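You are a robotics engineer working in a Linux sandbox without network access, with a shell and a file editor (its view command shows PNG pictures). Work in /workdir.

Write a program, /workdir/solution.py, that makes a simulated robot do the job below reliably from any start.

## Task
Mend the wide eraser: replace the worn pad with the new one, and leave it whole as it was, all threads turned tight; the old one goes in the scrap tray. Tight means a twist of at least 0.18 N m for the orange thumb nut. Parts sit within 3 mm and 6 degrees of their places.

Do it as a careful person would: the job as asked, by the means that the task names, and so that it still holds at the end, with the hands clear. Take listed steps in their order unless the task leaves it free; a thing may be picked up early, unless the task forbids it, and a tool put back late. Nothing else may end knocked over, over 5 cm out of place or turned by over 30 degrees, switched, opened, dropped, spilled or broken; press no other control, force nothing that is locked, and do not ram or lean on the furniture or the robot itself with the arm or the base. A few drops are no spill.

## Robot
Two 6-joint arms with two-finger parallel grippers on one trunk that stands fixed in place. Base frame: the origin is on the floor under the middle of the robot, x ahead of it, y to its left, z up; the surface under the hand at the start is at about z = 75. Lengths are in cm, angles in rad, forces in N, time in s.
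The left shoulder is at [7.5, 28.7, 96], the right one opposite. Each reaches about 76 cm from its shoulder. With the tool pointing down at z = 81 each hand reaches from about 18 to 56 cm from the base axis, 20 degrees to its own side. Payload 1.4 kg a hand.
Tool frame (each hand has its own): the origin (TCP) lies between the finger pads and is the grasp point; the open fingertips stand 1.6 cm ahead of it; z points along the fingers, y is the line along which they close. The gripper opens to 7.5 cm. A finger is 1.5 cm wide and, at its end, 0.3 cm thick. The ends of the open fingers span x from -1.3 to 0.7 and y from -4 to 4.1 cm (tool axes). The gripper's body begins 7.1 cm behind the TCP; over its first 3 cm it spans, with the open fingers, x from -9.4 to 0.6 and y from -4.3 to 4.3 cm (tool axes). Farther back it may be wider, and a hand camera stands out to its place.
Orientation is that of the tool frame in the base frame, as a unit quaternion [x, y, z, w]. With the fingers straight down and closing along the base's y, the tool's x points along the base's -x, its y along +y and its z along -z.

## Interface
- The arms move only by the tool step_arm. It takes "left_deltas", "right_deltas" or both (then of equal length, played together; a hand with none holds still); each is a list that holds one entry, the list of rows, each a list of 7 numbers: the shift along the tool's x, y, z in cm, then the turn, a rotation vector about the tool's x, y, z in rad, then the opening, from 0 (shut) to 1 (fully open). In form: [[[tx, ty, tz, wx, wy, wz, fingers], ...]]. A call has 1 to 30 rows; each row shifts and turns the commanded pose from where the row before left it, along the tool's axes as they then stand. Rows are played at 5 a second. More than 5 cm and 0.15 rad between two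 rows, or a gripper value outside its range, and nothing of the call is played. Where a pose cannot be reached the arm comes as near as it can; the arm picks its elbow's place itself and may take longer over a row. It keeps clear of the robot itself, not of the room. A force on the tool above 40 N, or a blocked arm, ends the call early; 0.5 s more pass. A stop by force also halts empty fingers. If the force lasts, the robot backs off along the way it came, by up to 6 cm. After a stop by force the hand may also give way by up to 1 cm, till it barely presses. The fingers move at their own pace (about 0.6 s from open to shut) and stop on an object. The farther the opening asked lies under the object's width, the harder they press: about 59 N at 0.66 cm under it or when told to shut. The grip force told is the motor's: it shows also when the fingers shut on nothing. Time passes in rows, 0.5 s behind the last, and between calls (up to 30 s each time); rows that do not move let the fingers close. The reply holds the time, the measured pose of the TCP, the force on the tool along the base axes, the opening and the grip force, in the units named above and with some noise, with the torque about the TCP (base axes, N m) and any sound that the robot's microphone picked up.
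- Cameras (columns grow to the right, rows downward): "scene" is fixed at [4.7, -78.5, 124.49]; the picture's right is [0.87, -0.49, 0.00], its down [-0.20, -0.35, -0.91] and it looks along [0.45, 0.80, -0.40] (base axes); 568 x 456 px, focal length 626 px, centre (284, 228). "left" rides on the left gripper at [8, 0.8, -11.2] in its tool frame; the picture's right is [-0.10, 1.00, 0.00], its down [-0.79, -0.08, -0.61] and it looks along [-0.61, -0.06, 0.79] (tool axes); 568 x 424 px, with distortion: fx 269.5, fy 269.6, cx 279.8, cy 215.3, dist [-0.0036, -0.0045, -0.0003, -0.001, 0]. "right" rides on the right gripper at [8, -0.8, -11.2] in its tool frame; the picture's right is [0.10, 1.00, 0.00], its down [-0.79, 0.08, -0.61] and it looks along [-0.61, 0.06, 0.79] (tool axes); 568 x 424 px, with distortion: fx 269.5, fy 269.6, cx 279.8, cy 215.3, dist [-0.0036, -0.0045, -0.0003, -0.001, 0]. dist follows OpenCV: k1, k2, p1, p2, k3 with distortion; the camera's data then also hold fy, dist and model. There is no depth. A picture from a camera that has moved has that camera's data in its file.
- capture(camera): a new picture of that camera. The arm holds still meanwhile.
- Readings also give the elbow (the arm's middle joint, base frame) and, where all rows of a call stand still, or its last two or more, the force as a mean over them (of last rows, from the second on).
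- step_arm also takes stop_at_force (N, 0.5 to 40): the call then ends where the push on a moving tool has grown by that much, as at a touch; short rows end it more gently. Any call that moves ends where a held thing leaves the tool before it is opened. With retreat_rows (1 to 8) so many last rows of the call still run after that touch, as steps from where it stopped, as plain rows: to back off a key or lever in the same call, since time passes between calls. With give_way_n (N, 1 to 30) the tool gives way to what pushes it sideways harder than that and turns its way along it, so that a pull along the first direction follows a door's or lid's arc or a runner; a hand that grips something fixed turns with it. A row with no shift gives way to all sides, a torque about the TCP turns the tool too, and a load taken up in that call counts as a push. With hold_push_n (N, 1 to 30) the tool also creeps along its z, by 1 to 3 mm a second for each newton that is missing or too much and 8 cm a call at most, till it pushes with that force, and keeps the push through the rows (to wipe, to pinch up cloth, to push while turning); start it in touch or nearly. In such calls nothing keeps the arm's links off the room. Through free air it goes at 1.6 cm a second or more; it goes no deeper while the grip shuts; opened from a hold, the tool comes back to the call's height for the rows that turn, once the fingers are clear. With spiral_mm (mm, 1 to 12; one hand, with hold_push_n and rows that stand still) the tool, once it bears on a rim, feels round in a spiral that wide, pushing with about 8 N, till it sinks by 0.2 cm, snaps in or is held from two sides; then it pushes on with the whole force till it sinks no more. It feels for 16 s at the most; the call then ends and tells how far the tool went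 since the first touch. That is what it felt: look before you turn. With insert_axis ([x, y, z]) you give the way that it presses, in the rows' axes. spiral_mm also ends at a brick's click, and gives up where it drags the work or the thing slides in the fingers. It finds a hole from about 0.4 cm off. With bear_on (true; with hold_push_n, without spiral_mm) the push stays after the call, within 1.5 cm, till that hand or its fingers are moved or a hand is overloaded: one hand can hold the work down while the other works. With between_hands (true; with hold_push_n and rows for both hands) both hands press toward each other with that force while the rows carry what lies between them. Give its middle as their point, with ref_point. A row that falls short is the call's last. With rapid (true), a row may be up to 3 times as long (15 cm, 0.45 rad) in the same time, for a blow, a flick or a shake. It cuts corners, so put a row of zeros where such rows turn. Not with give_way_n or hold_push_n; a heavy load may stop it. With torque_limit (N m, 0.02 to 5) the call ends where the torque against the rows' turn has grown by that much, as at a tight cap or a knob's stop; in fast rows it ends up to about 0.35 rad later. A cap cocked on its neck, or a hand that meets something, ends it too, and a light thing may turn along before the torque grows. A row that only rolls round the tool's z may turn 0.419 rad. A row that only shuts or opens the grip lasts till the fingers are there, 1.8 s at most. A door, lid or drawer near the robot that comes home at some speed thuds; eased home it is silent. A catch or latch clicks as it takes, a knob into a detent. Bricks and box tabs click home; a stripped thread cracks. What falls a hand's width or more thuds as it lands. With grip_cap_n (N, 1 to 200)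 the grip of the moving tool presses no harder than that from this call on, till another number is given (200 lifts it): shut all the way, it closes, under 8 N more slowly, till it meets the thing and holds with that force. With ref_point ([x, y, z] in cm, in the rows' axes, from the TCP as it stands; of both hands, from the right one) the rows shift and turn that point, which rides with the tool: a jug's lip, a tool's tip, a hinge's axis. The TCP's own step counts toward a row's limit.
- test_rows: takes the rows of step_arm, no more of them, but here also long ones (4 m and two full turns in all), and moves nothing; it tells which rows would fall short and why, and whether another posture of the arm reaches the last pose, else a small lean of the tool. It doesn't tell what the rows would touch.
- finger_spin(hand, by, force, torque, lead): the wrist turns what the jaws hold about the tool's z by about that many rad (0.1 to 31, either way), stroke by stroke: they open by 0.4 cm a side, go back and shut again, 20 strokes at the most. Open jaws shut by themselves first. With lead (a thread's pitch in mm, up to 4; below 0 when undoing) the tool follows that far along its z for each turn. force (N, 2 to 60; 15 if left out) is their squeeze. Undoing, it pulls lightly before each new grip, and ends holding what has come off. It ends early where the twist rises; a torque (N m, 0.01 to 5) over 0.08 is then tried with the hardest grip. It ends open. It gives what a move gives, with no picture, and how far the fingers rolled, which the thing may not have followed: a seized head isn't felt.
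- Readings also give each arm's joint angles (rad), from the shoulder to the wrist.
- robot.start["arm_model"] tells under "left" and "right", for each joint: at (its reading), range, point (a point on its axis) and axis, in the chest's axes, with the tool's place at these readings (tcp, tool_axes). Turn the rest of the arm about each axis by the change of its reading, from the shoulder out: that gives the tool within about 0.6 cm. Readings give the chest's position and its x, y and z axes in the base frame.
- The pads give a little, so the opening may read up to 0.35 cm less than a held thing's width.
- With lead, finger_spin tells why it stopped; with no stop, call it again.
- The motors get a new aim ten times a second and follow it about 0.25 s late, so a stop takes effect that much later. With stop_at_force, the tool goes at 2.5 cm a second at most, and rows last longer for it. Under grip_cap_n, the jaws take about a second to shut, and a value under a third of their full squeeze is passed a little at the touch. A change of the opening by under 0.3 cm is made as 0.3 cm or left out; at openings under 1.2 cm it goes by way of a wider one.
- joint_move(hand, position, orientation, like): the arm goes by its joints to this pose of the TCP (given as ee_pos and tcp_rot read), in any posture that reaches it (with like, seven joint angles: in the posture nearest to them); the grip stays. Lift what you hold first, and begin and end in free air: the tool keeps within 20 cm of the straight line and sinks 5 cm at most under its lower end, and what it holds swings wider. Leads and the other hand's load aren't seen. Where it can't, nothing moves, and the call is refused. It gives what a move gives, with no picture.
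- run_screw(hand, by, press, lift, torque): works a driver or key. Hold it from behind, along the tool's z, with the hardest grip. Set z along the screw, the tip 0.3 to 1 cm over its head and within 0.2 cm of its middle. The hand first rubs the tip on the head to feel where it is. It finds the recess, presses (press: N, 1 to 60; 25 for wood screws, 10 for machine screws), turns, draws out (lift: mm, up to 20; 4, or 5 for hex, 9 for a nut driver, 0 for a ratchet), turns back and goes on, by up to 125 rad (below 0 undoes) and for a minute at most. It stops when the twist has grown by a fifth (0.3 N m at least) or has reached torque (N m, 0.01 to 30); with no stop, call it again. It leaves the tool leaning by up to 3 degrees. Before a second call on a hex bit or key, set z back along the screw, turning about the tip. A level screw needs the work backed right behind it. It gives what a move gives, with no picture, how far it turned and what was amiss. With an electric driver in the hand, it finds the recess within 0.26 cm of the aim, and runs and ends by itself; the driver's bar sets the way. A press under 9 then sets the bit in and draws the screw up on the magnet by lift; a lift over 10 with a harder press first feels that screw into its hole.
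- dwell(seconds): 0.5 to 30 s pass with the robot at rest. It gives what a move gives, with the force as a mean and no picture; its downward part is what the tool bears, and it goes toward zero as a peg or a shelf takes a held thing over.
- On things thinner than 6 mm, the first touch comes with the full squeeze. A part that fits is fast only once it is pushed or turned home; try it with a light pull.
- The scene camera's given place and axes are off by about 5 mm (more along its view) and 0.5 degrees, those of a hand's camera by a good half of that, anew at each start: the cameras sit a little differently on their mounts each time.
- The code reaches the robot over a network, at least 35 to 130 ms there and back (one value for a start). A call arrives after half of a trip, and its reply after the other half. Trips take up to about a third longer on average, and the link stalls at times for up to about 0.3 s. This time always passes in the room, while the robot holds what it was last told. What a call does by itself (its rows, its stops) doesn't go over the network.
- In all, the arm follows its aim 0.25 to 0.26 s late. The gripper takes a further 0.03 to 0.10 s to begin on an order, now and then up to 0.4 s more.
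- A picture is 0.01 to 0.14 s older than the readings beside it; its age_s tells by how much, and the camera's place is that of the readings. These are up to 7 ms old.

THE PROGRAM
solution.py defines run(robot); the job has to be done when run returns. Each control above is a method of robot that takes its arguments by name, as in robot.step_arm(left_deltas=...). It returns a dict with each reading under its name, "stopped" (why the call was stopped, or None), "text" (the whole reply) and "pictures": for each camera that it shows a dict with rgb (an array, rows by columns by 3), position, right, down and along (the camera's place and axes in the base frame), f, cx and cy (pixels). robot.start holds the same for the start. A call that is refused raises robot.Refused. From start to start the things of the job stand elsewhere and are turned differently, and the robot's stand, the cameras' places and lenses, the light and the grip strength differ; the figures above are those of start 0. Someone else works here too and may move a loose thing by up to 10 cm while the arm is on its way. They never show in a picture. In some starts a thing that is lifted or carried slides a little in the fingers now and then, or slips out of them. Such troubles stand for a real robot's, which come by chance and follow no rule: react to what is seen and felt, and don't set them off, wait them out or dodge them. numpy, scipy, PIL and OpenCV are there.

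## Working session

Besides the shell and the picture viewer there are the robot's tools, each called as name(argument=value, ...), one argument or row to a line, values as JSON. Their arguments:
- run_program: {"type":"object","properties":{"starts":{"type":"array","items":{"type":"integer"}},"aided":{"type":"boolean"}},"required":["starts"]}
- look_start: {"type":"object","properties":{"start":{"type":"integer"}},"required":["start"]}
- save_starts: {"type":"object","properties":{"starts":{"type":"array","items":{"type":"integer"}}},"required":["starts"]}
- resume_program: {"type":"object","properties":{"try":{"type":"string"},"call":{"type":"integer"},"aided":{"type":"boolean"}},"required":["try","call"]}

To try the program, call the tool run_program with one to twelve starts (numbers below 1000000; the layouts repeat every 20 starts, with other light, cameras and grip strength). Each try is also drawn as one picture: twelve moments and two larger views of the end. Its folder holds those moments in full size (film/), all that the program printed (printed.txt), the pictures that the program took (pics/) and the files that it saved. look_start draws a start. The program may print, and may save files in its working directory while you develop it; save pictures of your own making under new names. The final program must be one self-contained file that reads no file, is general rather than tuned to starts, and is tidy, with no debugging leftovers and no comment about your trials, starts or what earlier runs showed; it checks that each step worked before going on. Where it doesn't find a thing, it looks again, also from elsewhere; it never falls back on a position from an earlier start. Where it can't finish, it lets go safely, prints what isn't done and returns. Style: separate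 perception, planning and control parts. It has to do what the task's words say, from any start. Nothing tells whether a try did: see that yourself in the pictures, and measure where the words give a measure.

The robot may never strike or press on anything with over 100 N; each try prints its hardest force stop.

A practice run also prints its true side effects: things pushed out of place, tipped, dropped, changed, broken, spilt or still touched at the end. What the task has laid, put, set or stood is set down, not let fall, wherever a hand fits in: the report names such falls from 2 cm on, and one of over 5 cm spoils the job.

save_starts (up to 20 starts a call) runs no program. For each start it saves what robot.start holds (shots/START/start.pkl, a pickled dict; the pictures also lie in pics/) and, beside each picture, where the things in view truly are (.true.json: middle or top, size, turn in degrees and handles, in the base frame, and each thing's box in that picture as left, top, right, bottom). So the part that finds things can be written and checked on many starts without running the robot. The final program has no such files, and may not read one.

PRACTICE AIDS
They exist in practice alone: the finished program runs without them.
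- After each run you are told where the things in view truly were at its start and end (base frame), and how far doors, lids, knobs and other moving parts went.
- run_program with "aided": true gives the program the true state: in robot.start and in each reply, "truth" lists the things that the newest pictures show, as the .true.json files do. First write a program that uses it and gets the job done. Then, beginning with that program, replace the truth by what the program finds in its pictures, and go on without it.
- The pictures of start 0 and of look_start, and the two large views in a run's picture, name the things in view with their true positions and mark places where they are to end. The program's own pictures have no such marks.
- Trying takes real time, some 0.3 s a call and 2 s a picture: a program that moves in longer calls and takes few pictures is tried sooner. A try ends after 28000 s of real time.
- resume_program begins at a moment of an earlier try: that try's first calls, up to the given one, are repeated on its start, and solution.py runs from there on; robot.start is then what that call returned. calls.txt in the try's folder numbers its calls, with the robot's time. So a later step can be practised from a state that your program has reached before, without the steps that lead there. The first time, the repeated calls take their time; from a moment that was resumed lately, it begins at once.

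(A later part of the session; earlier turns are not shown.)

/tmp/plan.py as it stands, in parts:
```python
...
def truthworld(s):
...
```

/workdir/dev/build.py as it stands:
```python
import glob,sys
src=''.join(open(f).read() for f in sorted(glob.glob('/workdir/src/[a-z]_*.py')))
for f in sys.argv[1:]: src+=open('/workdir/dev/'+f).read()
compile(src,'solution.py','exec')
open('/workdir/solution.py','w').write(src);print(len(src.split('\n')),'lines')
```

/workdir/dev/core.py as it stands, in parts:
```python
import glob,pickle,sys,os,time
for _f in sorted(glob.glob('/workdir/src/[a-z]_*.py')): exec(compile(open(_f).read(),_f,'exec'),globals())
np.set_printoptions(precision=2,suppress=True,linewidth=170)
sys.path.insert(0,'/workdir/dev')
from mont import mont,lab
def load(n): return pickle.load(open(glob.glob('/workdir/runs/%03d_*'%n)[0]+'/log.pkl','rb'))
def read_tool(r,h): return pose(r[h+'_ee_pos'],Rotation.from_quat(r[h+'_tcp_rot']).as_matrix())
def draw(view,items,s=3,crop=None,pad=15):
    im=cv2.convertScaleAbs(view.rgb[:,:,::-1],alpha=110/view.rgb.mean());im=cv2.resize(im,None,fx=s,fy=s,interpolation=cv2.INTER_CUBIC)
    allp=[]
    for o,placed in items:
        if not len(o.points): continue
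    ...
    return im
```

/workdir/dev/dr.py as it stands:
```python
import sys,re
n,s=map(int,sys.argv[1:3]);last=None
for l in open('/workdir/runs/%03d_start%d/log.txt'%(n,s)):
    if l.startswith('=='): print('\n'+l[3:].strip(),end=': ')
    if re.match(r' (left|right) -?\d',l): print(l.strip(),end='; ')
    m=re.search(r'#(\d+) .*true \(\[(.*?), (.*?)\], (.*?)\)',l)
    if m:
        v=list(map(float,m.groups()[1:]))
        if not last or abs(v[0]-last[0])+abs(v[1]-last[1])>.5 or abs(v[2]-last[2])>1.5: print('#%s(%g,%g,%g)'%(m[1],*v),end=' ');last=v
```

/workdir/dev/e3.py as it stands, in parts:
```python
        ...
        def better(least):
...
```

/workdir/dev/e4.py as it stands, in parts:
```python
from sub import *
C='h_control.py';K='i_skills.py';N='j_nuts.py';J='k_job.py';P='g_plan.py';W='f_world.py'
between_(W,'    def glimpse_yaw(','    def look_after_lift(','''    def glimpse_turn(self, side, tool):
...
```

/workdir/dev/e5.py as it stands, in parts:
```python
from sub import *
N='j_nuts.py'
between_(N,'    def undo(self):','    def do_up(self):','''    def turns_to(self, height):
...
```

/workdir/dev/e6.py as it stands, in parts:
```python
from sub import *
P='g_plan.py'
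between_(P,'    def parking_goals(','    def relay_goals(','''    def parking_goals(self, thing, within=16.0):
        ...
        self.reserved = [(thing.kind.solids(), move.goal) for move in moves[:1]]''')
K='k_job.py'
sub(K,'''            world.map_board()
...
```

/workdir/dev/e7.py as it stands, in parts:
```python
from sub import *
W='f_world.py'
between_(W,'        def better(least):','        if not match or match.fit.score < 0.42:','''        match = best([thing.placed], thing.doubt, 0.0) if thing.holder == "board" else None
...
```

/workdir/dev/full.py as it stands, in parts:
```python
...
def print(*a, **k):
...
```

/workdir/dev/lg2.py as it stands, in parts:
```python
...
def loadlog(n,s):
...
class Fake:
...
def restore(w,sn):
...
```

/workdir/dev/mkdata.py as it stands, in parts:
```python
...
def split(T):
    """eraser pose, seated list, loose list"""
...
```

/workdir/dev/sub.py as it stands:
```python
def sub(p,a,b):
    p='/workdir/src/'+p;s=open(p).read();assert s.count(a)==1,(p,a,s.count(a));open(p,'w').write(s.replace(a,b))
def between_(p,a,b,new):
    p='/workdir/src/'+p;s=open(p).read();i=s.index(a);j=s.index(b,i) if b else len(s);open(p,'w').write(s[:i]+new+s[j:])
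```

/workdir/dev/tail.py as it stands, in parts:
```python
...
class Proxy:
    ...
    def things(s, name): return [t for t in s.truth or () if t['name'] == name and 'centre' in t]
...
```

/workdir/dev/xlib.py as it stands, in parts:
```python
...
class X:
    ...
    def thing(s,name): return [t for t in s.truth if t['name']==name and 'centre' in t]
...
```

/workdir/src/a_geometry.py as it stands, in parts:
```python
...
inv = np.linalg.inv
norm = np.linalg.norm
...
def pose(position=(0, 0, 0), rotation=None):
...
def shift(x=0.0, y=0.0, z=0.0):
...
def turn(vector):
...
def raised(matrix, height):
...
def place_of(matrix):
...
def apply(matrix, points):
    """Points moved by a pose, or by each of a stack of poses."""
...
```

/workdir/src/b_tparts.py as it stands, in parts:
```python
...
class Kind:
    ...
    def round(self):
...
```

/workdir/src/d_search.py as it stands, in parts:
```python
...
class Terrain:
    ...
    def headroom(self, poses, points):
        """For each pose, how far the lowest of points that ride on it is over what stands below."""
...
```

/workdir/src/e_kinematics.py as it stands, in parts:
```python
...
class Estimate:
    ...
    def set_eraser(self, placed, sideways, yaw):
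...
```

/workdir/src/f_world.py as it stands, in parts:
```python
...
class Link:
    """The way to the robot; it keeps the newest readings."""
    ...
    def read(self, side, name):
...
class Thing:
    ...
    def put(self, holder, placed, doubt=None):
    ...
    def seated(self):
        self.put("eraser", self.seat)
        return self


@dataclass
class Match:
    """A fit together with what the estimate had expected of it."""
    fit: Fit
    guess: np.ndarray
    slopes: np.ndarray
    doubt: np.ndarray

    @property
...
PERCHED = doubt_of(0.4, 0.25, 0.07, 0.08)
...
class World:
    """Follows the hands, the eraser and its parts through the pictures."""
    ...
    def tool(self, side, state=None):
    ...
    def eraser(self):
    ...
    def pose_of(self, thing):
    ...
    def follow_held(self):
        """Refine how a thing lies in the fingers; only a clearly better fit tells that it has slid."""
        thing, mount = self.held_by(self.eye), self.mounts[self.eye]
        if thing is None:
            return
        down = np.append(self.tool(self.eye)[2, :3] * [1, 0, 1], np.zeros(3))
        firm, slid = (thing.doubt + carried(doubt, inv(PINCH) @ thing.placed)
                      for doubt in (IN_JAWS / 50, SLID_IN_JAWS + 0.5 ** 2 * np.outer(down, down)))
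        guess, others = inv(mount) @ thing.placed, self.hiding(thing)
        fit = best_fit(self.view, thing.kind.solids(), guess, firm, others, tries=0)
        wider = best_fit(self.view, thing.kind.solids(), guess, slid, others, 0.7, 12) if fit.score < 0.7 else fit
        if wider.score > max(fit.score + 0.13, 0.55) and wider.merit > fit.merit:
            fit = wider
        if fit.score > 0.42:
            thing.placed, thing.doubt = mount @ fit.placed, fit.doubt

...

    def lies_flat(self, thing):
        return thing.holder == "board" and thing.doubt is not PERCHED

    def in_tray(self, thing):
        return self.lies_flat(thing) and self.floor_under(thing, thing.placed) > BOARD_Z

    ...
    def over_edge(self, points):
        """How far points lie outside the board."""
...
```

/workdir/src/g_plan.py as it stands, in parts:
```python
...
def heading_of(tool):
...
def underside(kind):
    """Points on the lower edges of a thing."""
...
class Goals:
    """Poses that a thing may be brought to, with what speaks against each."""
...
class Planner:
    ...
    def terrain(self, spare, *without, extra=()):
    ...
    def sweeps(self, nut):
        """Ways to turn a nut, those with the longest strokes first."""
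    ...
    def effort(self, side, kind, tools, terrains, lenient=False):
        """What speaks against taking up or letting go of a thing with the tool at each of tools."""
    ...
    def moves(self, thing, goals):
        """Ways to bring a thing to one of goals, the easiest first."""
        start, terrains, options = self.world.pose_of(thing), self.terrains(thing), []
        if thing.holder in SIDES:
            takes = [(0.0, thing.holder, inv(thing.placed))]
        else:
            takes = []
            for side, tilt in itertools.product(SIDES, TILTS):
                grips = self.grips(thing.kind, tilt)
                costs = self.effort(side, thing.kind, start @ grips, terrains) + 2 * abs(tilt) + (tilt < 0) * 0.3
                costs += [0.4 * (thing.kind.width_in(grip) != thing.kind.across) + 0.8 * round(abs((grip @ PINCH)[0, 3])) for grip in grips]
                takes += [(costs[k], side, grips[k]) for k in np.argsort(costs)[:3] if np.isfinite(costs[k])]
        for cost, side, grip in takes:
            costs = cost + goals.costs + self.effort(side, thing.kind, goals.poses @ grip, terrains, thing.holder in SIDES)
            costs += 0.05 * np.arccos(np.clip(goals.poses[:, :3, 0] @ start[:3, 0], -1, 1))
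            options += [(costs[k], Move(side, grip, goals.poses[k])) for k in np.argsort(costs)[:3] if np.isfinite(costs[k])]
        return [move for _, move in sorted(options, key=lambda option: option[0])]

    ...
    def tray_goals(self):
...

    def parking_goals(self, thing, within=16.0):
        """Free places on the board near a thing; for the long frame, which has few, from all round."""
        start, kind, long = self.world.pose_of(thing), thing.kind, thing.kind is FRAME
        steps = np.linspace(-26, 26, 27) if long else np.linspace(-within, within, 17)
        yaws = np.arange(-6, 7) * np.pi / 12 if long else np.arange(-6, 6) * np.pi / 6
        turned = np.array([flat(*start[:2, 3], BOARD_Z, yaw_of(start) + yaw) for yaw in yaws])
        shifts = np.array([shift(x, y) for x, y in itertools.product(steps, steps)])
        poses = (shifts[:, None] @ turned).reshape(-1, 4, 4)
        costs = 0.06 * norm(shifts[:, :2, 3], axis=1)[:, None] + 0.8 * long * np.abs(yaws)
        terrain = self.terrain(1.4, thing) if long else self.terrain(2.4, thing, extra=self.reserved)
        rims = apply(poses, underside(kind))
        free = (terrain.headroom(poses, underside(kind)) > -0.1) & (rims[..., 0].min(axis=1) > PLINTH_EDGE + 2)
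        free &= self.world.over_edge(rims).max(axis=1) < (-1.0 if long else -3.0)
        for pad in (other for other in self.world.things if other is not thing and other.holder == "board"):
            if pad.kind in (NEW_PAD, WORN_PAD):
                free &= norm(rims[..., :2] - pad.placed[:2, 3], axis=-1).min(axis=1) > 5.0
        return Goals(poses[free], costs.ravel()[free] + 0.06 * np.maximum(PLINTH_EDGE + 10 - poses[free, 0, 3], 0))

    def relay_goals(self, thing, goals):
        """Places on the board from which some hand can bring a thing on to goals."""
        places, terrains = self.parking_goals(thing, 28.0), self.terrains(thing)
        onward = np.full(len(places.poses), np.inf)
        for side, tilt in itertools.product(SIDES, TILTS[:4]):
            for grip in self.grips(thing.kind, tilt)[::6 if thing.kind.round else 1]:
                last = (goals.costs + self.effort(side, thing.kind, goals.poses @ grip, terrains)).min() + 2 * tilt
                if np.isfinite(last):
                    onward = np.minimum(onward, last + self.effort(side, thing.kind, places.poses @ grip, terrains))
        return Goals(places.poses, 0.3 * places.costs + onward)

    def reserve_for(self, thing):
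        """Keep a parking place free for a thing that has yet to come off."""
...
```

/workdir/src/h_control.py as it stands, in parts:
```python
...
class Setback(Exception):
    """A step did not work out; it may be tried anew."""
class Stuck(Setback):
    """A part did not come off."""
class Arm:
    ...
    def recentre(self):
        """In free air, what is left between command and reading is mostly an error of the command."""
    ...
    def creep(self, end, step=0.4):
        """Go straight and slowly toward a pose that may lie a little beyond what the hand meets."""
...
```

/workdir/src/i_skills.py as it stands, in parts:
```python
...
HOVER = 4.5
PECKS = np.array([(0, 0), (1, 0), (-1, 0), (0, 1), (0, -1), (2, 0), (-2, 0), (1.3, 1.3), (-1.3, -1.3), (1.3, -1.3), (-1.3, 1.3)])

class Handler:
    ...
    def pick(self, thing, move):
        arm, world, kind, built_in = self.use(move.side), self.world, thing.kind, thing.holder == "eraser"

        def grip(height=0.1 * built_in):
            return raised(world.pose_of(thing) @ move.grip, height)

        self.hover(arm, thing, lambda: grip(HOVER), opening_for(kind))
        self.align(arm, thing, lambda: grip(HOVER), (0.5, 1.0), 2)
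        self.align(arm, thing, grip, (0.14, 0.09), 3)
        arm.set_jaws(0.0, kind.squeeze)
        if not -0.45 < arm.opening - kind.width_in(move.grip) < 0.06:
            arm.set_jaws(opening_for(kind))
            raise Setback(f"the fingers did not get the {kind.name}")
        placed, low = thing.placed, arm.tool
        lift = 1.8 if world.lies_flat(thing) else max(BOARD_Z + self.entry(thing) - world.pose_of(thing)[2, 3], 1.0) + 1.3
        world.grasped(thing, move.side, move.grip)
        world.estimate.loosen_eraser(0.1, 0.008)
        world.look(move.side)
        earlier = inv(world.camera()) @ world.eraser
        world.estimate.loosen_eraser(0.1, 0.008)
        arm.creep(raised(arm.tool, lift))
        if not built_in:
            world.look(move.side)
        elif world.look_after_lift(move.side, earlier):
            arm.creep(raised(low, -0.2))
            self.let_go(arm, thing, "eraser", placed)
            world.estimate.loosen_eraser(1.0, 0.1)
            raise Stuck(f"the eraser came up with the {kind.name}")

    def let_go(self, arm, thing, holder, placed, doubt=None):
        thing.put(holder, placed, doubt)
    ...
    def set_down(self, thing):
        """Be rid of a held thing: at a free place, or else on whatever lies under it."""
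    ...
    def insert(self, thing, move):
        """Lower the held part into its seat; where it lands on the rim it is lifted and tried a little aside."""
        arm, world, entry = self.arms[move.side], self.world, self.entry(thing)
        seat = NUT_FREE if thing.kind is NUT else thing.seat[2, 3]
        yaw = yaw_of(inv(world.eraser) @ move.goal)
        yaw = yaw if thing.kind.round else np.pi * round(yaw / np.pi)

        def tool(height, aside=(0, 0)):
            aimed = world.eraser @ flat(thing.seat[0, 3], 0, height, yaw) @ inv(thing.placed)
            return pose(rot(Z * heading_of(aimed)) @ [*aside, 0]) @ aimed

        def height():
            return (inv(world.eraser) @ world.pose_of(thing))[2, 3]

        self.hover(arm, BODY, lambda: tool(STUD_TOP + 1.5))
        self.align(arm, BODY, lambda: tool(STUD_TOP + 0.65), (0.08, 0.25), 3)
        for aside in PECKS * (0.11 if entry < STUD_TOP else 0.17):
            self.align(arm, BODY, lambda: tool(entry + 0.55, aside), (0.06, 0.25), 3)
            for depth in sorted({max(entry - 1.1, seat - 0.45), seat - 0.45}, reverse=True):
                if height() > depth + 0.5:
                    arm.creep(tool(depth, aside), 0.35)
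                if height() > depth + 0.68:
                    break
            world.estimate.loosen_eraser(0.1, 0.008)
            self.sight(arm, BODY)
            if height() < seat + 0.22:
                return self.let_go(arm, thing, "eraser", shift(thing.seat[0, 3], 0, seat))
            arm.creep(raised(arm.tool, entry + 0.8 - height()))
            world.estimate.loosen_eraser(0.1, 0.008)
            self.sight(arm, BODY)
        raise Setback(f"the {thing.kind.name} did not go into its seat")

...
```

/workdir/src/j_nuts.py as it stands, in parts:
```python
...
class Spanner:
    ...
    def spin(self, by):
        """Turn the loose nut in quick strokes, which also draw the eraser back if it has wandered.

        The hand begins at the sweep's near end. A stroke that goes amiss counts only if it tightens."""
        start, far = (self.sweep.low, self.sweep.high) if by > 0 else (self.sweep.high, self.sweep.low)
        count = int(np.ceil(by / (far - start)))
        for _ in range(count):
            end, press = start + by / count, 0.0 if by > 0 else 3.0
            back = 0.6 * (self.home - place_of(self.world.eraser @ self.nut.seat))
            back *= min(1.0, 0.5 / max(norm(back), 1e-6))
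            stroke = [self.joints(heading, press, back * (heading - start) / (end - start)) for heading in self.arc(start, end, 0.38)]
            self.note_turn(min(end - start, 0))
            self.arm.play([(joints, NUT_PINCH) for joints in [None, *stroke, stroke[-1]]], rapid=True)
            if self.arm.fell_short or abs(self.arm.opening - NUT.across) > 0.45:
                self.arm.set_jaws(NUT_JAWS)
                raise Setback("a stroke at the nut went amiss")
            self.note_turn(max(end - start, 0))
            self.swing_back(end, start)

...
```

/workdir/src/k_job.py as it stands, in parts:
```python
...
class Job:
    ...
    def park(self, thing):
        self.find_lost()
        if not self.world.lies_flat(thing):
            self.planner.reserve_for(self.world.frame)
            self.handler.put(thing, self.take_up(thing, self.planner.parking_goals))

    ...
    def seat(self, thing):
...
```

```bash
cd /workdir/dev; grep -A150 "== .*seat the new pad" /workdir/runs/023_start49/log.txt | grep -E "pick|held|crept|put " | sed 's/est \[[^]]*\] //; s/true \[[^]]*\] //' | cut -c1-150 | sed -n 7,32p; echo;  grep -A22 "== .*put on the second nut" /workdir/runs/023_start49/log.txt | grep -E "pick|held|look" | sed 's/est \[[^]]*\] //; s/true \[[^]]*\] //' | cut -c1-150 | sed -n 1,12p; ./py ev.py 1.4 23,49,626 23,49,628 23,49,632 23,49,493
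```

```text
   #316 crept miss [-0.08  0.07  0.42] F [-0.6, 0.4, 3.9]
 put board rel [11.83 16.11  0.  ] yaw -20.4 tilt 0.0 yaw -146.0 tilt 0 z 0.0 rel [11.79 16.1 ]
 pick new pad right tilt 0.33 hd 0.95 goal [47.17 -6.17 78.1 ]
     held right rel [11.85 16.28  0.03] yaw -20.5 tilt 0.2 yaw -146.0 tilt 0 z 0.0 rel [11.73 16.18]
   #338 crept miss [ 0.05 -0.07 -0.11] F [3.4, 4.8, -0.5]
     held right rel [11.75 16.29  1.74] yaw -20.4 tilt 0.3 yaw -146.0 tilt 0 z 1.6 rel [11.73 16.18]
 picked o 3.77 right rel [11.75 16.29  1.74] yaw -20.4 tilt 0.3 yaw -146.0 tilt 0 z 1.6 rel [11.73 16.18]
     held right rel [0.1  0.21 6.72] yaw -0.1 tilt 4.7 yaw -126.0 tilt 4 z 6.5 rel [0.1 0.2]
     held right rel [ 0.02 -0.1   6.56] yaw -0.1 tilt 0.0 yaw -126.0 tilt 1 z 6.6 rel [ 0.04 -0.22]
     held right rel [-0.03  0.08  6.25] yaw -0.1 tilt 0.1 yaw -126.0 tilt 1 z 6.2 rel [0. 0.]
     held right rel [0.   0.05 6.48] yaw -0.0 tilt 0.1 yaw -126.0 tilt 1 z 6.5 rel [ 0. -0.]
     held right rel [ 0.02 -0.02  3.24] yaw -0.1 tilt 0.2 yaw -126.0 tilt 1 z 3.2 rel [0. 0.]
   #357 crept miss [0.16 0.11 0.72] F [0.2, -0.7, 0.7]
     held right rel [ 0.17 -0.13  2.49] yaw 0.1 tilt 0.6 yaw -126.0 tilt 0 z 2.5 rel [ 0.14 -0.02]
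   #359 crept miss [-0.11  0.06  0.03] F [-3.6, -2.7, -1.4]
     held right rel [ 0.14 -0.14  3.42] yaw 0.1 tilt 0.5 yaw -126.0 tilt 0 z 3.4 rel [ 0.06 -0.08]
     held right rel [0.12 0.16 3.25] yaw 0.3 tilt 0.1 yaw -125.0 tilt 1 z 3.2 rel [0.04 0.28]
     held right rel [0.02 0.01 3.02] yaw -0.1 tilt 0.3 yaw -126.0 tilt 1 z 3.0 rel [0.02 0.14]
     held right rel [0.06 0.01 2.93] yaw -0.0 tilt 0.1 yaw -126.0 tilt 1 z 2.9 rel [0.08 0.06]
   #374 crept miss [0.05 0.07 0.75] F [-0.2, -0.4, 2.5]
     held right rel [ 0.23 -0.05  2.53] yaw -0.0 tilt 0.4 yaw -126.0 tilt 0 z 2.5 rel [0.22 0.04]
   #376 crept miss [-0.02  0.   -0.08] F [-1.4, -0.8, -1.3]
     held right rel [ 0.16 -0.02  3.32] yaw -0.1 tilt 0.2 yaw -126.0 tilt 0 z 3.3 rel [0.22 0.04]
     held right rel [-0.07  0.01  2.99] yaw -0.1 tilt 0.1 yaw -126.0 tilt 1 z 2.9 rel [-0.06  0.08]
   #380 crept miss [0.15 0.13 0.69] F [0.5, -0.1, 3.2]
     held right rel [ 0.1  -0.07  2.46] yaw 0.0 tilt 0.7 yaw -126.0 tilt 0 z 2.4 rel [ 0.14 -0.02]

 pick nut left tilt 0.48 hd -0.10 goal [53.24  1.96 80.1 ]
  #619 t900 look left True E 47.34 -6.16 54.0 true ([47.1, -6.2], -126.0) 0.61/259 cpu 0.2
  #622 t904 look left True E 47.35 -6.18 54.0 true ([47.1, -6.2], -126.0) 0.46/212 0.46/211 cpu 0.7
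  #624 t907 look left True E 47.35 -6.12 54.0 true ([47.1, -6.2], -126.0) 0.46/212 0.46/211 0.21/237 0.21/238 0.12/256 cpu 1.7
     held left rel [17.23  0.18 -0.04] yaw 0.1 tilt 0.2 yaw -31.0 tilt 0 z 0.0 rel [17.37  0.26]
  #626 t911 look left True E 47.36 -6.07 53.9 true ([47.1, -6.2], -126.0) 0.58/241 cpu 0.3
     held left rel [17.13  0.3   1.34] yaw 0.3 tilt 0.5 yaw -31.0 tilt 1 z 1.4 rel [17.25  0.42]
 picked o 2.46 left rel [17.13  0.3   1.34] yaw 0.3 tilt 0.5 yaw -31.0 tilt 1 z 1.4 rel [17.25  0.42]
  #628 t915 look left True E 47.36 -6.07 54.1 true ([47.1, -6.2], -126.0) 0.71/343 cpu 0.2
     held left rel [9.69 0.46 7.06] yaw 16.6 tilt 29.4 yaw -16.0 tilt 0 z 7.3 rel [10.02 -0.01]
  #632 t920 look left True E 47.37 -6.09 54.1 true ([47.1, -6.2], -126.0) 0.60/520 cpu 0.4
     held left rel [9.91 0.2  7.01] yaw -30.1 tilt 0.5 yaw -63.0 tilt 29 z 6.8 rel [10.07  0.27]
```

View /workdir/v/a.png

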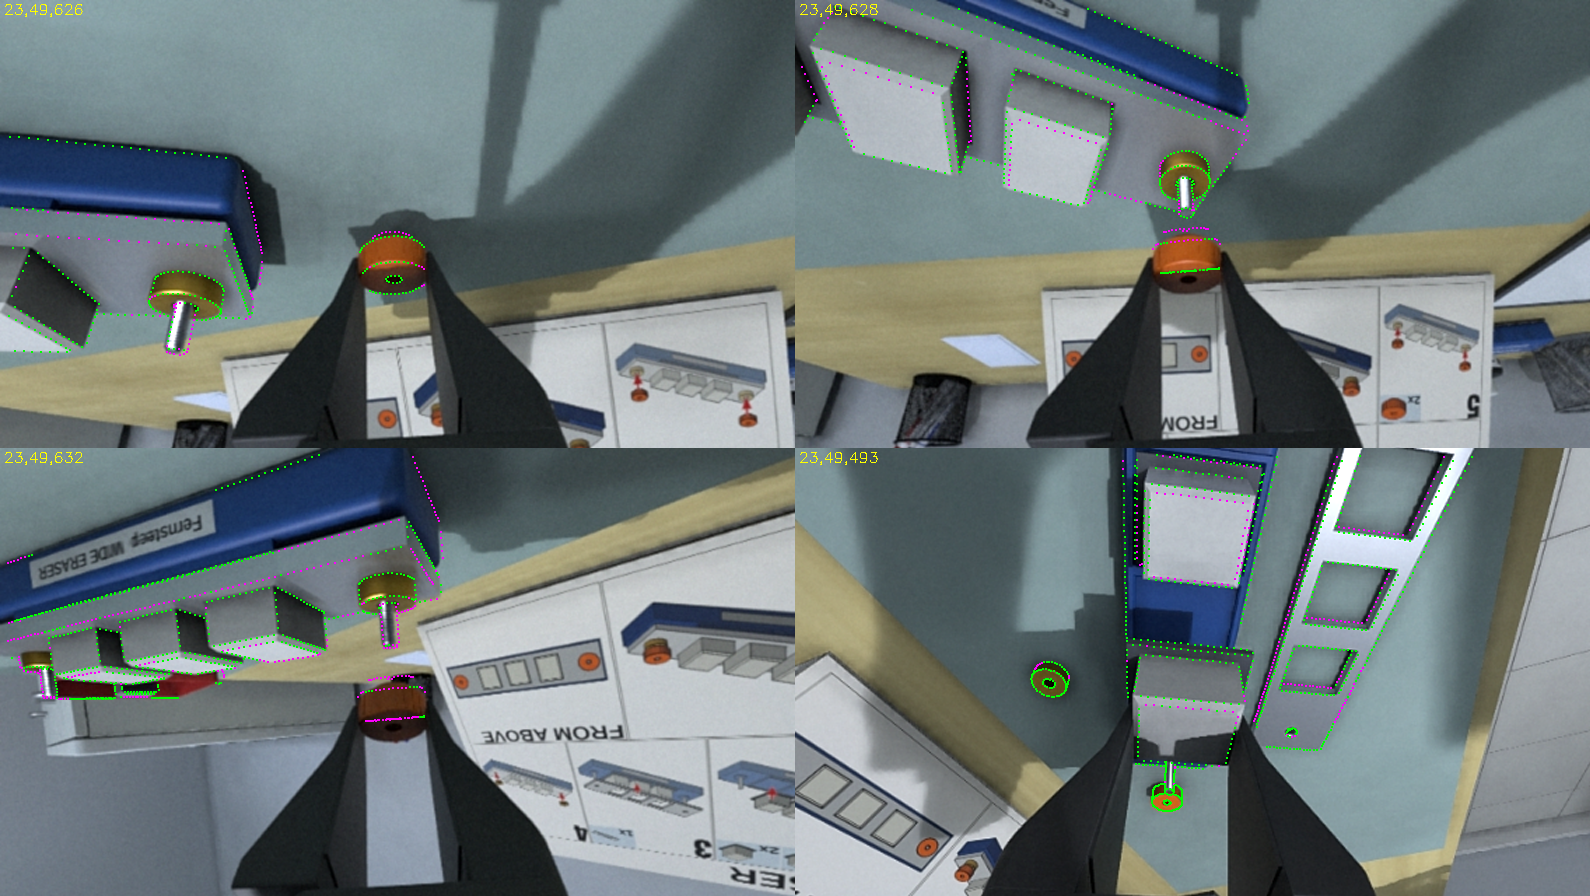

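```bash
cd /workdir/dev; cat > u11.py <<'EOF'
import re,glob,sys
for f in sorted(sum((glob.glob('/workdir/runs/%s_*/log.txt'%r) for r in sys.argv[2:]),[])):
    t=open(f).read()
    for m in re.finditer(r'== #\d+ t\d+ '+sys.argv[1]+r'.*?\n(.*?)\n== ',t,re.S):
        L=[l for l in m[1].split('\n') if l.startswith(('     held',' picked',' put ')) or 'crept' in l];out=[]
        def g(l):
            r=re.findall(r'rel \[([^]]*)\]',l)
            if len(r)<2: return '?'
            a=[float(x) for x in r[0].split()];return '%d,%d'%(a[0]*100,a[1]*100)+('@%.1f'%a[2])
        for k,l in enumerate(L):
            if 'crept' in l and 0<k<len(L)-1 and 'held' in L[k+1] and 'held' in L[k-1] and '@' in g(L[k+1]) and '@' in g(L[k-1]) and float(g(L[k+1]).split('@')[1])<float(g(L[k-1]).split('@')[1]): out.append(g(L[k-1])+'>'+g(L[k+1]))
        if len(out)>1: print(f[14:26].strip('/l'),re.findall(r'pick .*?(tilt.*?) goal',m[1])[-1],' '.join(out))
EOF
./py u11.py 'seat the new' 020 021 022 023
```

```text
020_start31 tilt 0.00 hd -1.60 -3,-1@3.1>2,-12@2.5 -9,1@3.1>-2,-8@2.5 17,0@3.1>20,-19@2.6 -2,-19@3.1>3,-33@2.6 -9,8@3.2>5,4@2.3
020_start37 tilt 0.00 hd -0.83 0,2@3.1>10,7@2.5 9,2@3.1>34,5@2.6 -13,1@3.1>-1,3@2.3
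021_start25 tilt 0.00 hd 1.59 1,-1@3.2>-22,21@2.6 -12,6@3.2>-22,19@2.6 8,-2@3.1>0,14@2.4 1,-8@3.3>-15,11@2.6 -5,12@3.2>-7,18@2.5 -18,1@3.1>-23,15@2.6 21,1@3.2>14,8@2.3
021_start27 tilt 0.17 hd 1.25 -1,0@3.2>-6,-11@2.5 14,-3@3.1>8,-13@2.5 -7,-2@3.1>-8,-11@2.5 1,9@3.2>-5,-3@2.3
021_start29 tilt 0.62 hd 0.95 3,0@3.1>-16,-9@3.0 -8,0@3.1>16,-8@2.1 1,-3@3.1>-24,-19@3.0
021_start34 tilt 0.00 hd -1.74 0,-5@3.1>-10,-23@2.5 -14,-6@3.2>-28,-20@2.6 9,2@3.1>5,-3@2.3
022_start4 tilt 0.00 hd 1.46 37,2@3.5>28,4@3.4 30,-2@3.3>30,7@2.7 -7,-4@3.1>3,9@2.4
022_start6 tilt 0.00 hd 1.07 3,-4@3.2>3,-30@2.5 5,2@3.1>7,-16@2.5 -15,-5@3.2>-6,-30@2.5 -1,12@3.2>-1,5@2.3
023_start41 tilt 0.00 hd -1.76 1,-4@3.1>-7,-11@2.4 -13,-4@3.2>-7,-7@2.4 6,11@3.0>-2,0@2.5 -1,-9@3.2>0,-6@2.2
023_start49 tilt 0.33 hd 0.95 2,-2@3.2>17,-13@2.5 6,1@2.9>23,-5@2.5 -7,1@3.0>10,-7@2.5 3,11@3.1>24,0@2.5 -8,-8@3.0>10,-14@2.5 22,0@3.2>46,-9@2.6 -24,-4@3.1>-4,-9@2.4 15,28@3.1>53,8@2.6 -16,-17@3.0>-6,-21@2.6 20,-13@3.2>31,-16@2.6 -22,14@3.1>15,-1@2.5 -4,-5@3.2>18,-9@2.5 13,-1@3.1>38,-10@2.5 -12,0@3.1>-2,-3@2.3
023_start51 tilt 0.00 hd -1.60 -1,0@3.2>3,-8@2.5 -12,-2@3.2>-6,-34@2.6 7,-5@3.0>7,2@2.3
```

```bash
cd /workdir/dev; ./py dr.py 23 50 | cut -c1-400 | head -20; ./py rep.py 23 | grep "^start" | cut -c1-100
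```

```text
#0 t0 find the eraser, the new pad and the tray: #1(44.7,8.5,-54) 
#11 t18 take off the first nut: left 0.00 -2.39..1.61; left 0.00 -2.39..1.61; #45(44.6,8.8,-52) 
#81 t157 take off the second nut: left 0.33 -1.76..0.64; left 0.33 -1.66..0.54; #104(44.9,9.1,-51) #123(44.9,9.2,-49) #137(45,9.1,-47) #149(44.9,9.2,-45) #157(44.9,9.4,-43) #170(44.9,9.4,-41) #179(45.2,9.2,-39) #187(45.3,9.1,-34) #192(45.3,9.2,-32) #197(45.3,9.1,-30) #202(45.8,9.1,-28) 
#228 t376 take off the second washer: 
#247 t407 take off the first washer: 
#265 t434 take off the frame: 
#283 t464 put the worn pad in the scrap tray: 
#302 t495 seat the new pad: 
#341 t549 check the outer pads: 
#347 t554 put on the frame: 
#375 t593 put on the first washer: 
#417 t650 put on the second washer: 
#465 t739 put on the second nut: 
#489 t769 tighten the second nut: left 0.48 -1.58..0.62; left 0.48 -1.58..0.62; #558(45.3,9.2,-28) #646(45.4,9.4,-30) 
#646 t982 put on the first nut: 
#667 t1008 tighten the first nut: left 0.00 -2.48..1.52; left 0.00 -2.48..1.52; 
#760 t1151 check the mended eraser: 
#766 t1158 take the left hand away: 
#767 t1162 take the right hand away: 
start40 #617 t1012  unclear 3 finds 2 TW 0.265 0.331
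start41 #654 t1045  unclear 7 finds 3 TW 0.276 0.280
start48 #177 t337 t unclear 0 finds 2 TW
start49 #1123 t1672 unclear 2 finds 2 TW 0.300 0.274
start50 #767 t1162  unclear 4 finds 2 TW 0.355 0.285
start51 #757 t1129  unclear 1 finds 2 TW 0.254 0.237
start53 #588 t972 t unclear 5 finds 2 TW 0.310 0.304
start55 #201 t386 t unclear 1 finds 4 TW
start56 #647 t1002  unclear 0 finds 2 TW 0.311 0.264
start57 #603 t914 t unclear 1 finds 2 TW 0.259 0.293
start58 #629 t976 t unclear 4 finds 2 TW 0.281 0.294
start59 #577 t936 t unclear 0 finds 2 TW 0.299 0.289
```

```bash
cd /workdir/dev; cat > u12.py <<'EOF'
from lg2 import *
n,s,a,b,k=map(int,sys.argv[1:6]);L,S=loadlog(n,s);w=World(Link(Fake(L)));out=[]
for i in range(a,b+1):
    r=L[i][2]
    if ('after',i) in S:
        restore(w,S[('after',i)][0]);st=place_of(w.eraser@w.nuts[k].seat);print(' '.join(out),'| stud',st[:2]);out=[str(i)]
    elif L[i][0]=='step_arm':
        key=[x for x in L[i][1] if x.endswith('deltas')][0];h=key.split('_')[0];w.link.reply=r;T=w.tool(h)
        out.append('%s hd%.1f t%.2f o%.1f'%(place_of(T@shift(.27,0,1.2)),heading_of(T),np.arccos(-T[2,2]),r[h+'_opening']))
EOF
./py u12.py 23 50 94 203 1 | cut -c1-190 | awk 'NR<14 || NR>30'
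```

```text
[51.1   0.53 81.56] hd-1.6 t0.34 o4.4 [51.12  0.54 81.52] hd-1.6 t0.34 o4.4 [50.92  0.94 80.91] hd-1.6 t0.33 o4.4 [50.93  0.63 81.3 ] hd-1.6 t0.34 o4.4 | stud [50.61  1.74]
98 [50.55  1.81 80.82] hd-1.7 t0.33 o2.4 [50.41  1.83 80.4 ] hd-1.7 t0.32 o2.4 [50.19  1.72 80.42] hd-0.7 t0.31 o2.4 [50.54  1.63 80.85] hd-0.7 t0.32 o2.4 [50.86  1.53 81.4 ] hd-1.7 t0.33 o4
104 [50.59  1.92 80.73] hd-1.7 t0.33 o4.4 [50.55  1.83 80.89] hd-1.7 t0.33 o4.4 | stud [50.73  1.77]
107 [50.57  1.72 80.95] hd0.5 t0.32 o2.4 [50.64  1.89 80.62] hd-1.7 t0.33 o4.4 | stud [50.79  1.76]
110 [50.82  1.73 81.02] hd-1.7 t0.33 o4.4 | stud [50.8   1.75]
112 [50.64  1.85 81.28] hd0.5 t0.33 o2.4 [50.71  1.7  81.08] hd-1.7 t0.33 o4.4 | stud [50.69  1.78]
115 [50.71  1.73 81.39] hd0.5 t0.33 o2.4 [50.81  1.72 81.4 ] hd-1.7 t0.33 o4.4 | stud [50.79  1.85]
118 [50.81  1.77 81.05] hd-1.7 t0.33 o4.4 | stud [50.79  1.83]
120 [50.7   1.81 81.04] hd0.5 t0.33 o2.4 [50.69  2.08 81.03] hd-1.7 t0.33 o4.4 | stud [50.96  2.11]
123 [50.87  2.02 80.83] hd-1.7 t0.33 o4.4 [50.9   2.09 81.04] hd-1.7 t0.33 o4.4 | stud [50.95  2.04]
126 [50.85  1.98 81.11] hd0.5 t0.32 o2.5 [50.91  2.11 81.25] hd-1.7 t0.33 o4.4 | stud [51.22  2.3 ]
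129 [51.47  2.02 81.76] hd-1.7 t0.34 o4.4 [51.11  2.31 80.85] hd-1.7 t0.33 o4.4 [51.13  2.5  80.89] hd-1.7 t0.33 o4.4 [51.29  2.29 81.12] hd-1.7 t0.33 o4.4 | stud [51.2   2.25]
134 [51.02  2.   81.21] hd0.5 t0.34 o2.5 [51.2   2.5  80.91] hd-1.7 t0.32 o4.4 | stud [51.46  2.32]
187 [53.82  4.26 81.43] hd-1.7 t0.34 o4.4 | stud [53.8   4.38]
189 [53.55  4.39 81.36] hd0.5 t0.34 o2.4 [53.69  4.35 81.34] hd-1.7 t0.35 o4.4 | stud [53.86  4.72]
192 [53.79  4.67 81.46] hd-1.7 t0.34 o4.4 | stud [53.95  4.77]
194 [53.95  4.69 81.35] hd0.5 t0.33 o2.5 [53.9   4.73 81.36] hd-1.7 t0.34 o4.4 | stud [54.13  4.92]
197 [54.32  4.86 81.59] hd-1.7 t0.35 o4.4 | stud [54.15  4.98]
199 [54.47  4.88 82.17] hd0.5 t0.35 o2.5 [54.2   4.89 81.6 ] hd-1.7 t0.35 o4.4 | stud [54.7   5.23]
```

```bash
cd /workdir/dev; cat > e8.py <<'EOF'
from sub import *
W,P,I,N,K='f_world.py','g_plan.py','i_skills.py','j_nuts.py','k_job.py'
sub(N,'back *= min(1.0, 0.5 / max(norm(back), 1e-6))','back *= min(1.0, 1.1 / max(norm(back), 1e-6))')
sub(W,'''        if wider.score > max(fit.score + 0.13, 0.55) and wider.merit > fit.merit:
''','''        if wider.score > max(fit.score + 0.13, 0.55) and wider.merit > fit.merit and Match(wider, guess, None, slid).surprise < 4:
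''')
sub(W,'''    def lies_flat(self, thing):
        return thing.holder == "board" and thing.doubt is not PERCHED

''','')
sub(W,'self.lies_flat(thing)','thing.lies_flat')
sub(W,'''        self.put("eraser", self.seat)
        return self
''','''        self.put("eraser", self.seat)
        return self

    @property
    def perched(self):
        """Whether it lies loose on or against other things."""
        return self.holder == "board" and self.doubt is PERCHED

    @property
    def lies_flat(self):
        return self.holder == "board" and not self.perched
''')
sub(I,'world.lies_flat(thing)','thing.lies_flat');sub(K,'self.world.lies_flat(thing)','thing.lies_flat')
sub(I,'def grip(height=0.1 * built_in):','def grip(height=0.1 * built_in + 0.2 * thing.perched):')
sub(I,'''            raise Stuck(f"the eraser came up with the {kind.name}")
''','''            raise Stuck(f"the eraser came up with the {kind.name}")
        arm.recentre()
''')
sub(P,'costs = self.effort(side, thing.kind, start @ grips, terrains) + 2','costs = self.effort(side, thing.kind, start @ grips, terrains, thing.perched) + 2')
sub(P,'''    def parking_goals(self, thing, within=16.0):
        """Free places on the board near a thing; for the long frame, which has few, from all round."""
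''','''    def free_places(self, thing):
        """Where on the board there is room for a thing; the nearer to where it is, the better."""
''')
sub(P,'steps = np.linspace(-26, 26, 27) if long else np.linspace(-within, within, 17)','steps = np.linspace(-32, 32, 33)')
sub(P,'''    def relay_goals(self, thing, goals):
        """Places on the board from which some hand can bring a thing on to goals."""
        places, terrains = self.parking_goals(thing, 28.0), self.terrains(thing)
''','''    def parking_goals(self, thing):
        places = self.free_places(thing)
        best = np.argsort(places.costs)[:1500]
        return Goals(places.poses[best], places.costs[best])

    def relay_goals(self, thing, goals):
        """Places on the board from which some hand can bring a thing on to goals."""
        places, terrains = self.free_places(thing), self.terrains(thing)
''')
sub(P,'goals.poses @ grip, terrains)).min() + 2','goals.poses @ grip, terrains)).min(initial=np.inf) + 2')
sub(I,'PECKS = np.array([(0, 0), (1, 0), (-1, 0), (0, 1), (0, -1), (2, 0), (-2, 0), (1.3, 1.3), (-1.3, -1.3), (1.3, -1.3), (-1.3, 1.3)])',
 'PECKS = np.array([(0, 0), (0, 0), (1, 0), (-1, 0), (0, 1), (0, -1), (2, 0), (-2, 0), (1, 1), (-1, -1), (1, -1), (-1, 1)])')
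sub(I,'''        """Lower the held part into its seat; where it lands on the rim it is lifted and tried a little aside."""''',
'''        """Lower the held part into its seat.

        Where it lands on the rim, it is lifted and tried a little aside, with a lead against the way that it strayed."""''')
sub(I,'''        yaw = yaw if thing.kind.round else np.pi * round(yaw / np.pi)
''','''        yaw, lead = yaw if thing.kind.round else np.pi * round(yaw / np.pi), np.zeros(3)
''')
sub(I,'lambda: tool(entry + 0.55, aside), (0.06','lambda: pose(lead) @ tool(entry + 0.55, aside), (0.06')
sub(I,'arm.creep(tool(depth, aside), 0.35)','arm.creep(pose(lead) @ tool(depth, aside), 0.35)')
sub(I,'''            arm.creep(raised(arm.tool, entry + 0.8 - height()))
''','''            strayed = place_of(world.pose_of(thing)) - place_of(tool(height(), aside) @ thing.placed)
            lead = np.clip(lead - 0.45 * strayed, -0.2, 0.2)
            arm.creep(raised(arm.tool, entry + 0.8 - height()))
''')
sub(I,'''        raise Setback(f"the {thing.kind.name} did not go into its seat")''','''        self.set_down(thing)
        raise Setback(f"the {thing.kind.name} did not go into its seat")''')
EOF
./py e8.py; grep -n "lies_flat\|parking_goals(" ../src/*.py | cut -c1-140; ./py u11.py 'put on the' 021 022 023 | cut -c1-260
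```

```text
../src/f_world.py:53:    def lies_flat(self):
../src/f_world.py:340:        return thing.lies_flat and self.floor_under(thing, thing.placed) > BOARD_Z
../src/g_plan.py:277:    def parking_goals(self, thing):
../src/g_plan.py:295:        moves = self.moves(thing, self.parking_goals(thing)) if thing.holder == "eraser" else []
../src/i_skills.py:106:        lift = 1.8 if thing.lies_flat else max(BOARD_Z + self.entry(thing) - world.pose_of(thing)[2, 3], 1.0) + 1.3
../src/i_skills.py:151:        arm, move = self.arms[thing.holder], self.choose(thing, self.planner.parking_goals(thing))
../src/k_job.py:101:        if not thing.lies_flat:
021_start38 tilt 0.33 hd -0.57 1002,-1@6.3>1036,13@5.7 1019,8@6.2>1048,20@5.7
021_start38 tilt 0.00 hd -0.59 -1001,-3@6.5>-993,6@5.6 -983,6@6.4>-965,18@5.7
022_start4 tilt 0.00 hd 0.66 -1002,2@6.6>-997,24@5.8 -1013,13@6.4>-1011,32@5.7 -988,-8@6.3>-991,3@5.7 -1017,-16@6.3>-1003,2@4.8
023_start58 tilt 0.00 hd -0.59 -1001,3@6.4>-978,17@5.7 -988,5@6.3>-976,13@5.7
```

```bash
cd /workdir/dev; cat > fuzz.py <<'EOF'
from plan import *
def shove(w,pl,t,rng,gap=1.0):
    for _ in range(200):
        a=rng.uniform(0,6.28);r=rng.uniform(4,10);P=shift(r*np.cos(a),r*np.sin(a))@t.placed@turn(Z*rng.uniform(-.5,.5))
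        if pl.terrain(gap,t).headroom(P,underside(t.kind))>-.1 and w.over_edge(apply(P,underside(t.kind))).max()<0 and apply(P,underside(t.kind))[:,0].min()>17: t.placed=P;return
seed=int(sys.argv[1]);bad=0;t00=time.time()
for s in range(20):
    rng=np.random.default_rng(100*seed+s);w=truthworld(s);pl=Planner(w);out=[]
    w.estimate.set_eraser(shift(*rng.normal(0,.8,2))@w.eraser@turn(Z*rng.normal(0,.07)),.1,.01)
    def bring(t,gf,tag):
        if t.holder=='board' and rng.random()<.5: shove(w,pl,t,rng)
        for _ in range(3):
            g=gf(t);ms=pl.moves(t,g)
            if ms: return ms[0]
            ms=pl.moves(t,pl.relay_goals(t,g))
            if not ms: break
            out.append('relay '+tag);t.put('board',ms[0].goal)
        P=w.pose_of(t);out.append(tag+' NONE at %s rel %s'%(place_of(P)[:2],place_of(inv(w.eraser)@P)[:2]))
    def park(t,tag):
        pl.reserve_for(w.frame);m=bring(t,pl.parking_goals,'park '+tag)
        if m: t.put('board',m.goal)
    for n in w.nuts:
        if not pl.sweeps(n): out.append('sweep NONE')
        n.placed=raised(n.placed,.6);park(n,'n')
    for wa in w.washers[::-1]: park(wa,'w')
    park(w.frame,'f')
    if rng.random()<.5: shove(w,pl,w.tray,rng)
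    m=bring(w.worn_pad,lambda _:pl.tray_goals(),'o')
    if m: w.worn_pad.put('board',m.goal)
    for t,tag in((w.new_pad,'p'),(w.frame,'f'),(w.washers[0],'w'),(w.washers[1],'w'),(w.nuts[1],'n'),(w.nuts[0],'n')):
        bring(t,pl.seat_goals,tag);t.seated()
    if any('NONE' in o for o in out): print(seed,s,'; '.join(out),flush=True)
print('seed',seed,'%.0fs'%(time.time()-t00))
EOF
(./py fuzz.py 1; ./py fuzz.py 3) > /tmp/f1 2>&1 & (./py fuzz.py 2; ./py fuzz.py 4) > /tmp/f2 2>&1; wait; cat /tmp/f1 /tmp/f2; grep -h -B1 "lies elsewhere\|not where it was" /workdir/runs/0{19,20,21,22,23}_*/log.txt | grep follow | cut -c1-220
```

```text
seed 1 86s
seed 3 90s
2 1 w NONE at [ 21.96 -16.19] rel [ 8.1  -5.73]
seed 2 87s
seed 4 89s
   follow scrap tray True 0.00/0 0.79/138 | board est [ 46.8  -15.66] rel [ 17.62 -16.6    0.  ] yaw 136.7 tilt 0.0 true [46.1, -15.1] yaw -85.0 tilt 0 z 0.0 rel [ 16.82 -16.91]
   follow nut True 0.90/81 0.91/81 0.90/81 | board est [ 19.52 -18.3 ] rel [-24.18   5.5    0.  ] yaw -2.8 tilt 0.0 true [20.1, -18.2] yaw 152.0 tilt 0 z 0.0 rel [-23.9    5.53]
   follow washer True 0.45/28 0.44/28 0.91/49 | board est [53.24 -4.12] rel [ 10.33 -22.56   0.  ] yaw -2.0 tilt 0.0 true [53.3, -4.3] yaw -93.0 tilt 0 z 0.0 rel [  9.98 -22.61]
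   follow washer True 0.30/36 0.14/51 0.78/36 | board est [46.56 36.79] rel [23.07  2.24  0.  ] yaw -29.9 tilt 0.0 true [46.7, 36.7] yaw -131.0 tilt 0 z 0.0 rel [22.86  2.1 ]
   follow washer True 0.78/71 0.12/58 0.17/58 | board est [ 40.47 -13.35] rel [24.12  1.48  0.  ] yaw -51.1 tilt 0.0 true [40.2, -12.8] yaw -137.0 tilt 0 z 0.0 rel [24.18  1.44]
   follow worn pad True 0.19/106 0.57/32 0.51/25 | board est [33.08 57.86] rel [43.68  5.81  0.  ] yaw 35.9 tilt 0.0 true [35.4, 0.9] yaw -123.0 tilt 11 z 0.0 rel [-10.04 -13.32]
```

```bash
cd /workdir/dev; ./py dry.py 9 8; ./py build.py tail.py full.py
```

```text
The eraser is mended.
9 t 813 calls 405 pics 170 cpu 10
The eraser is mended.
8 t 802 calls 374 pics 149 cpu 11
2360 lines
```

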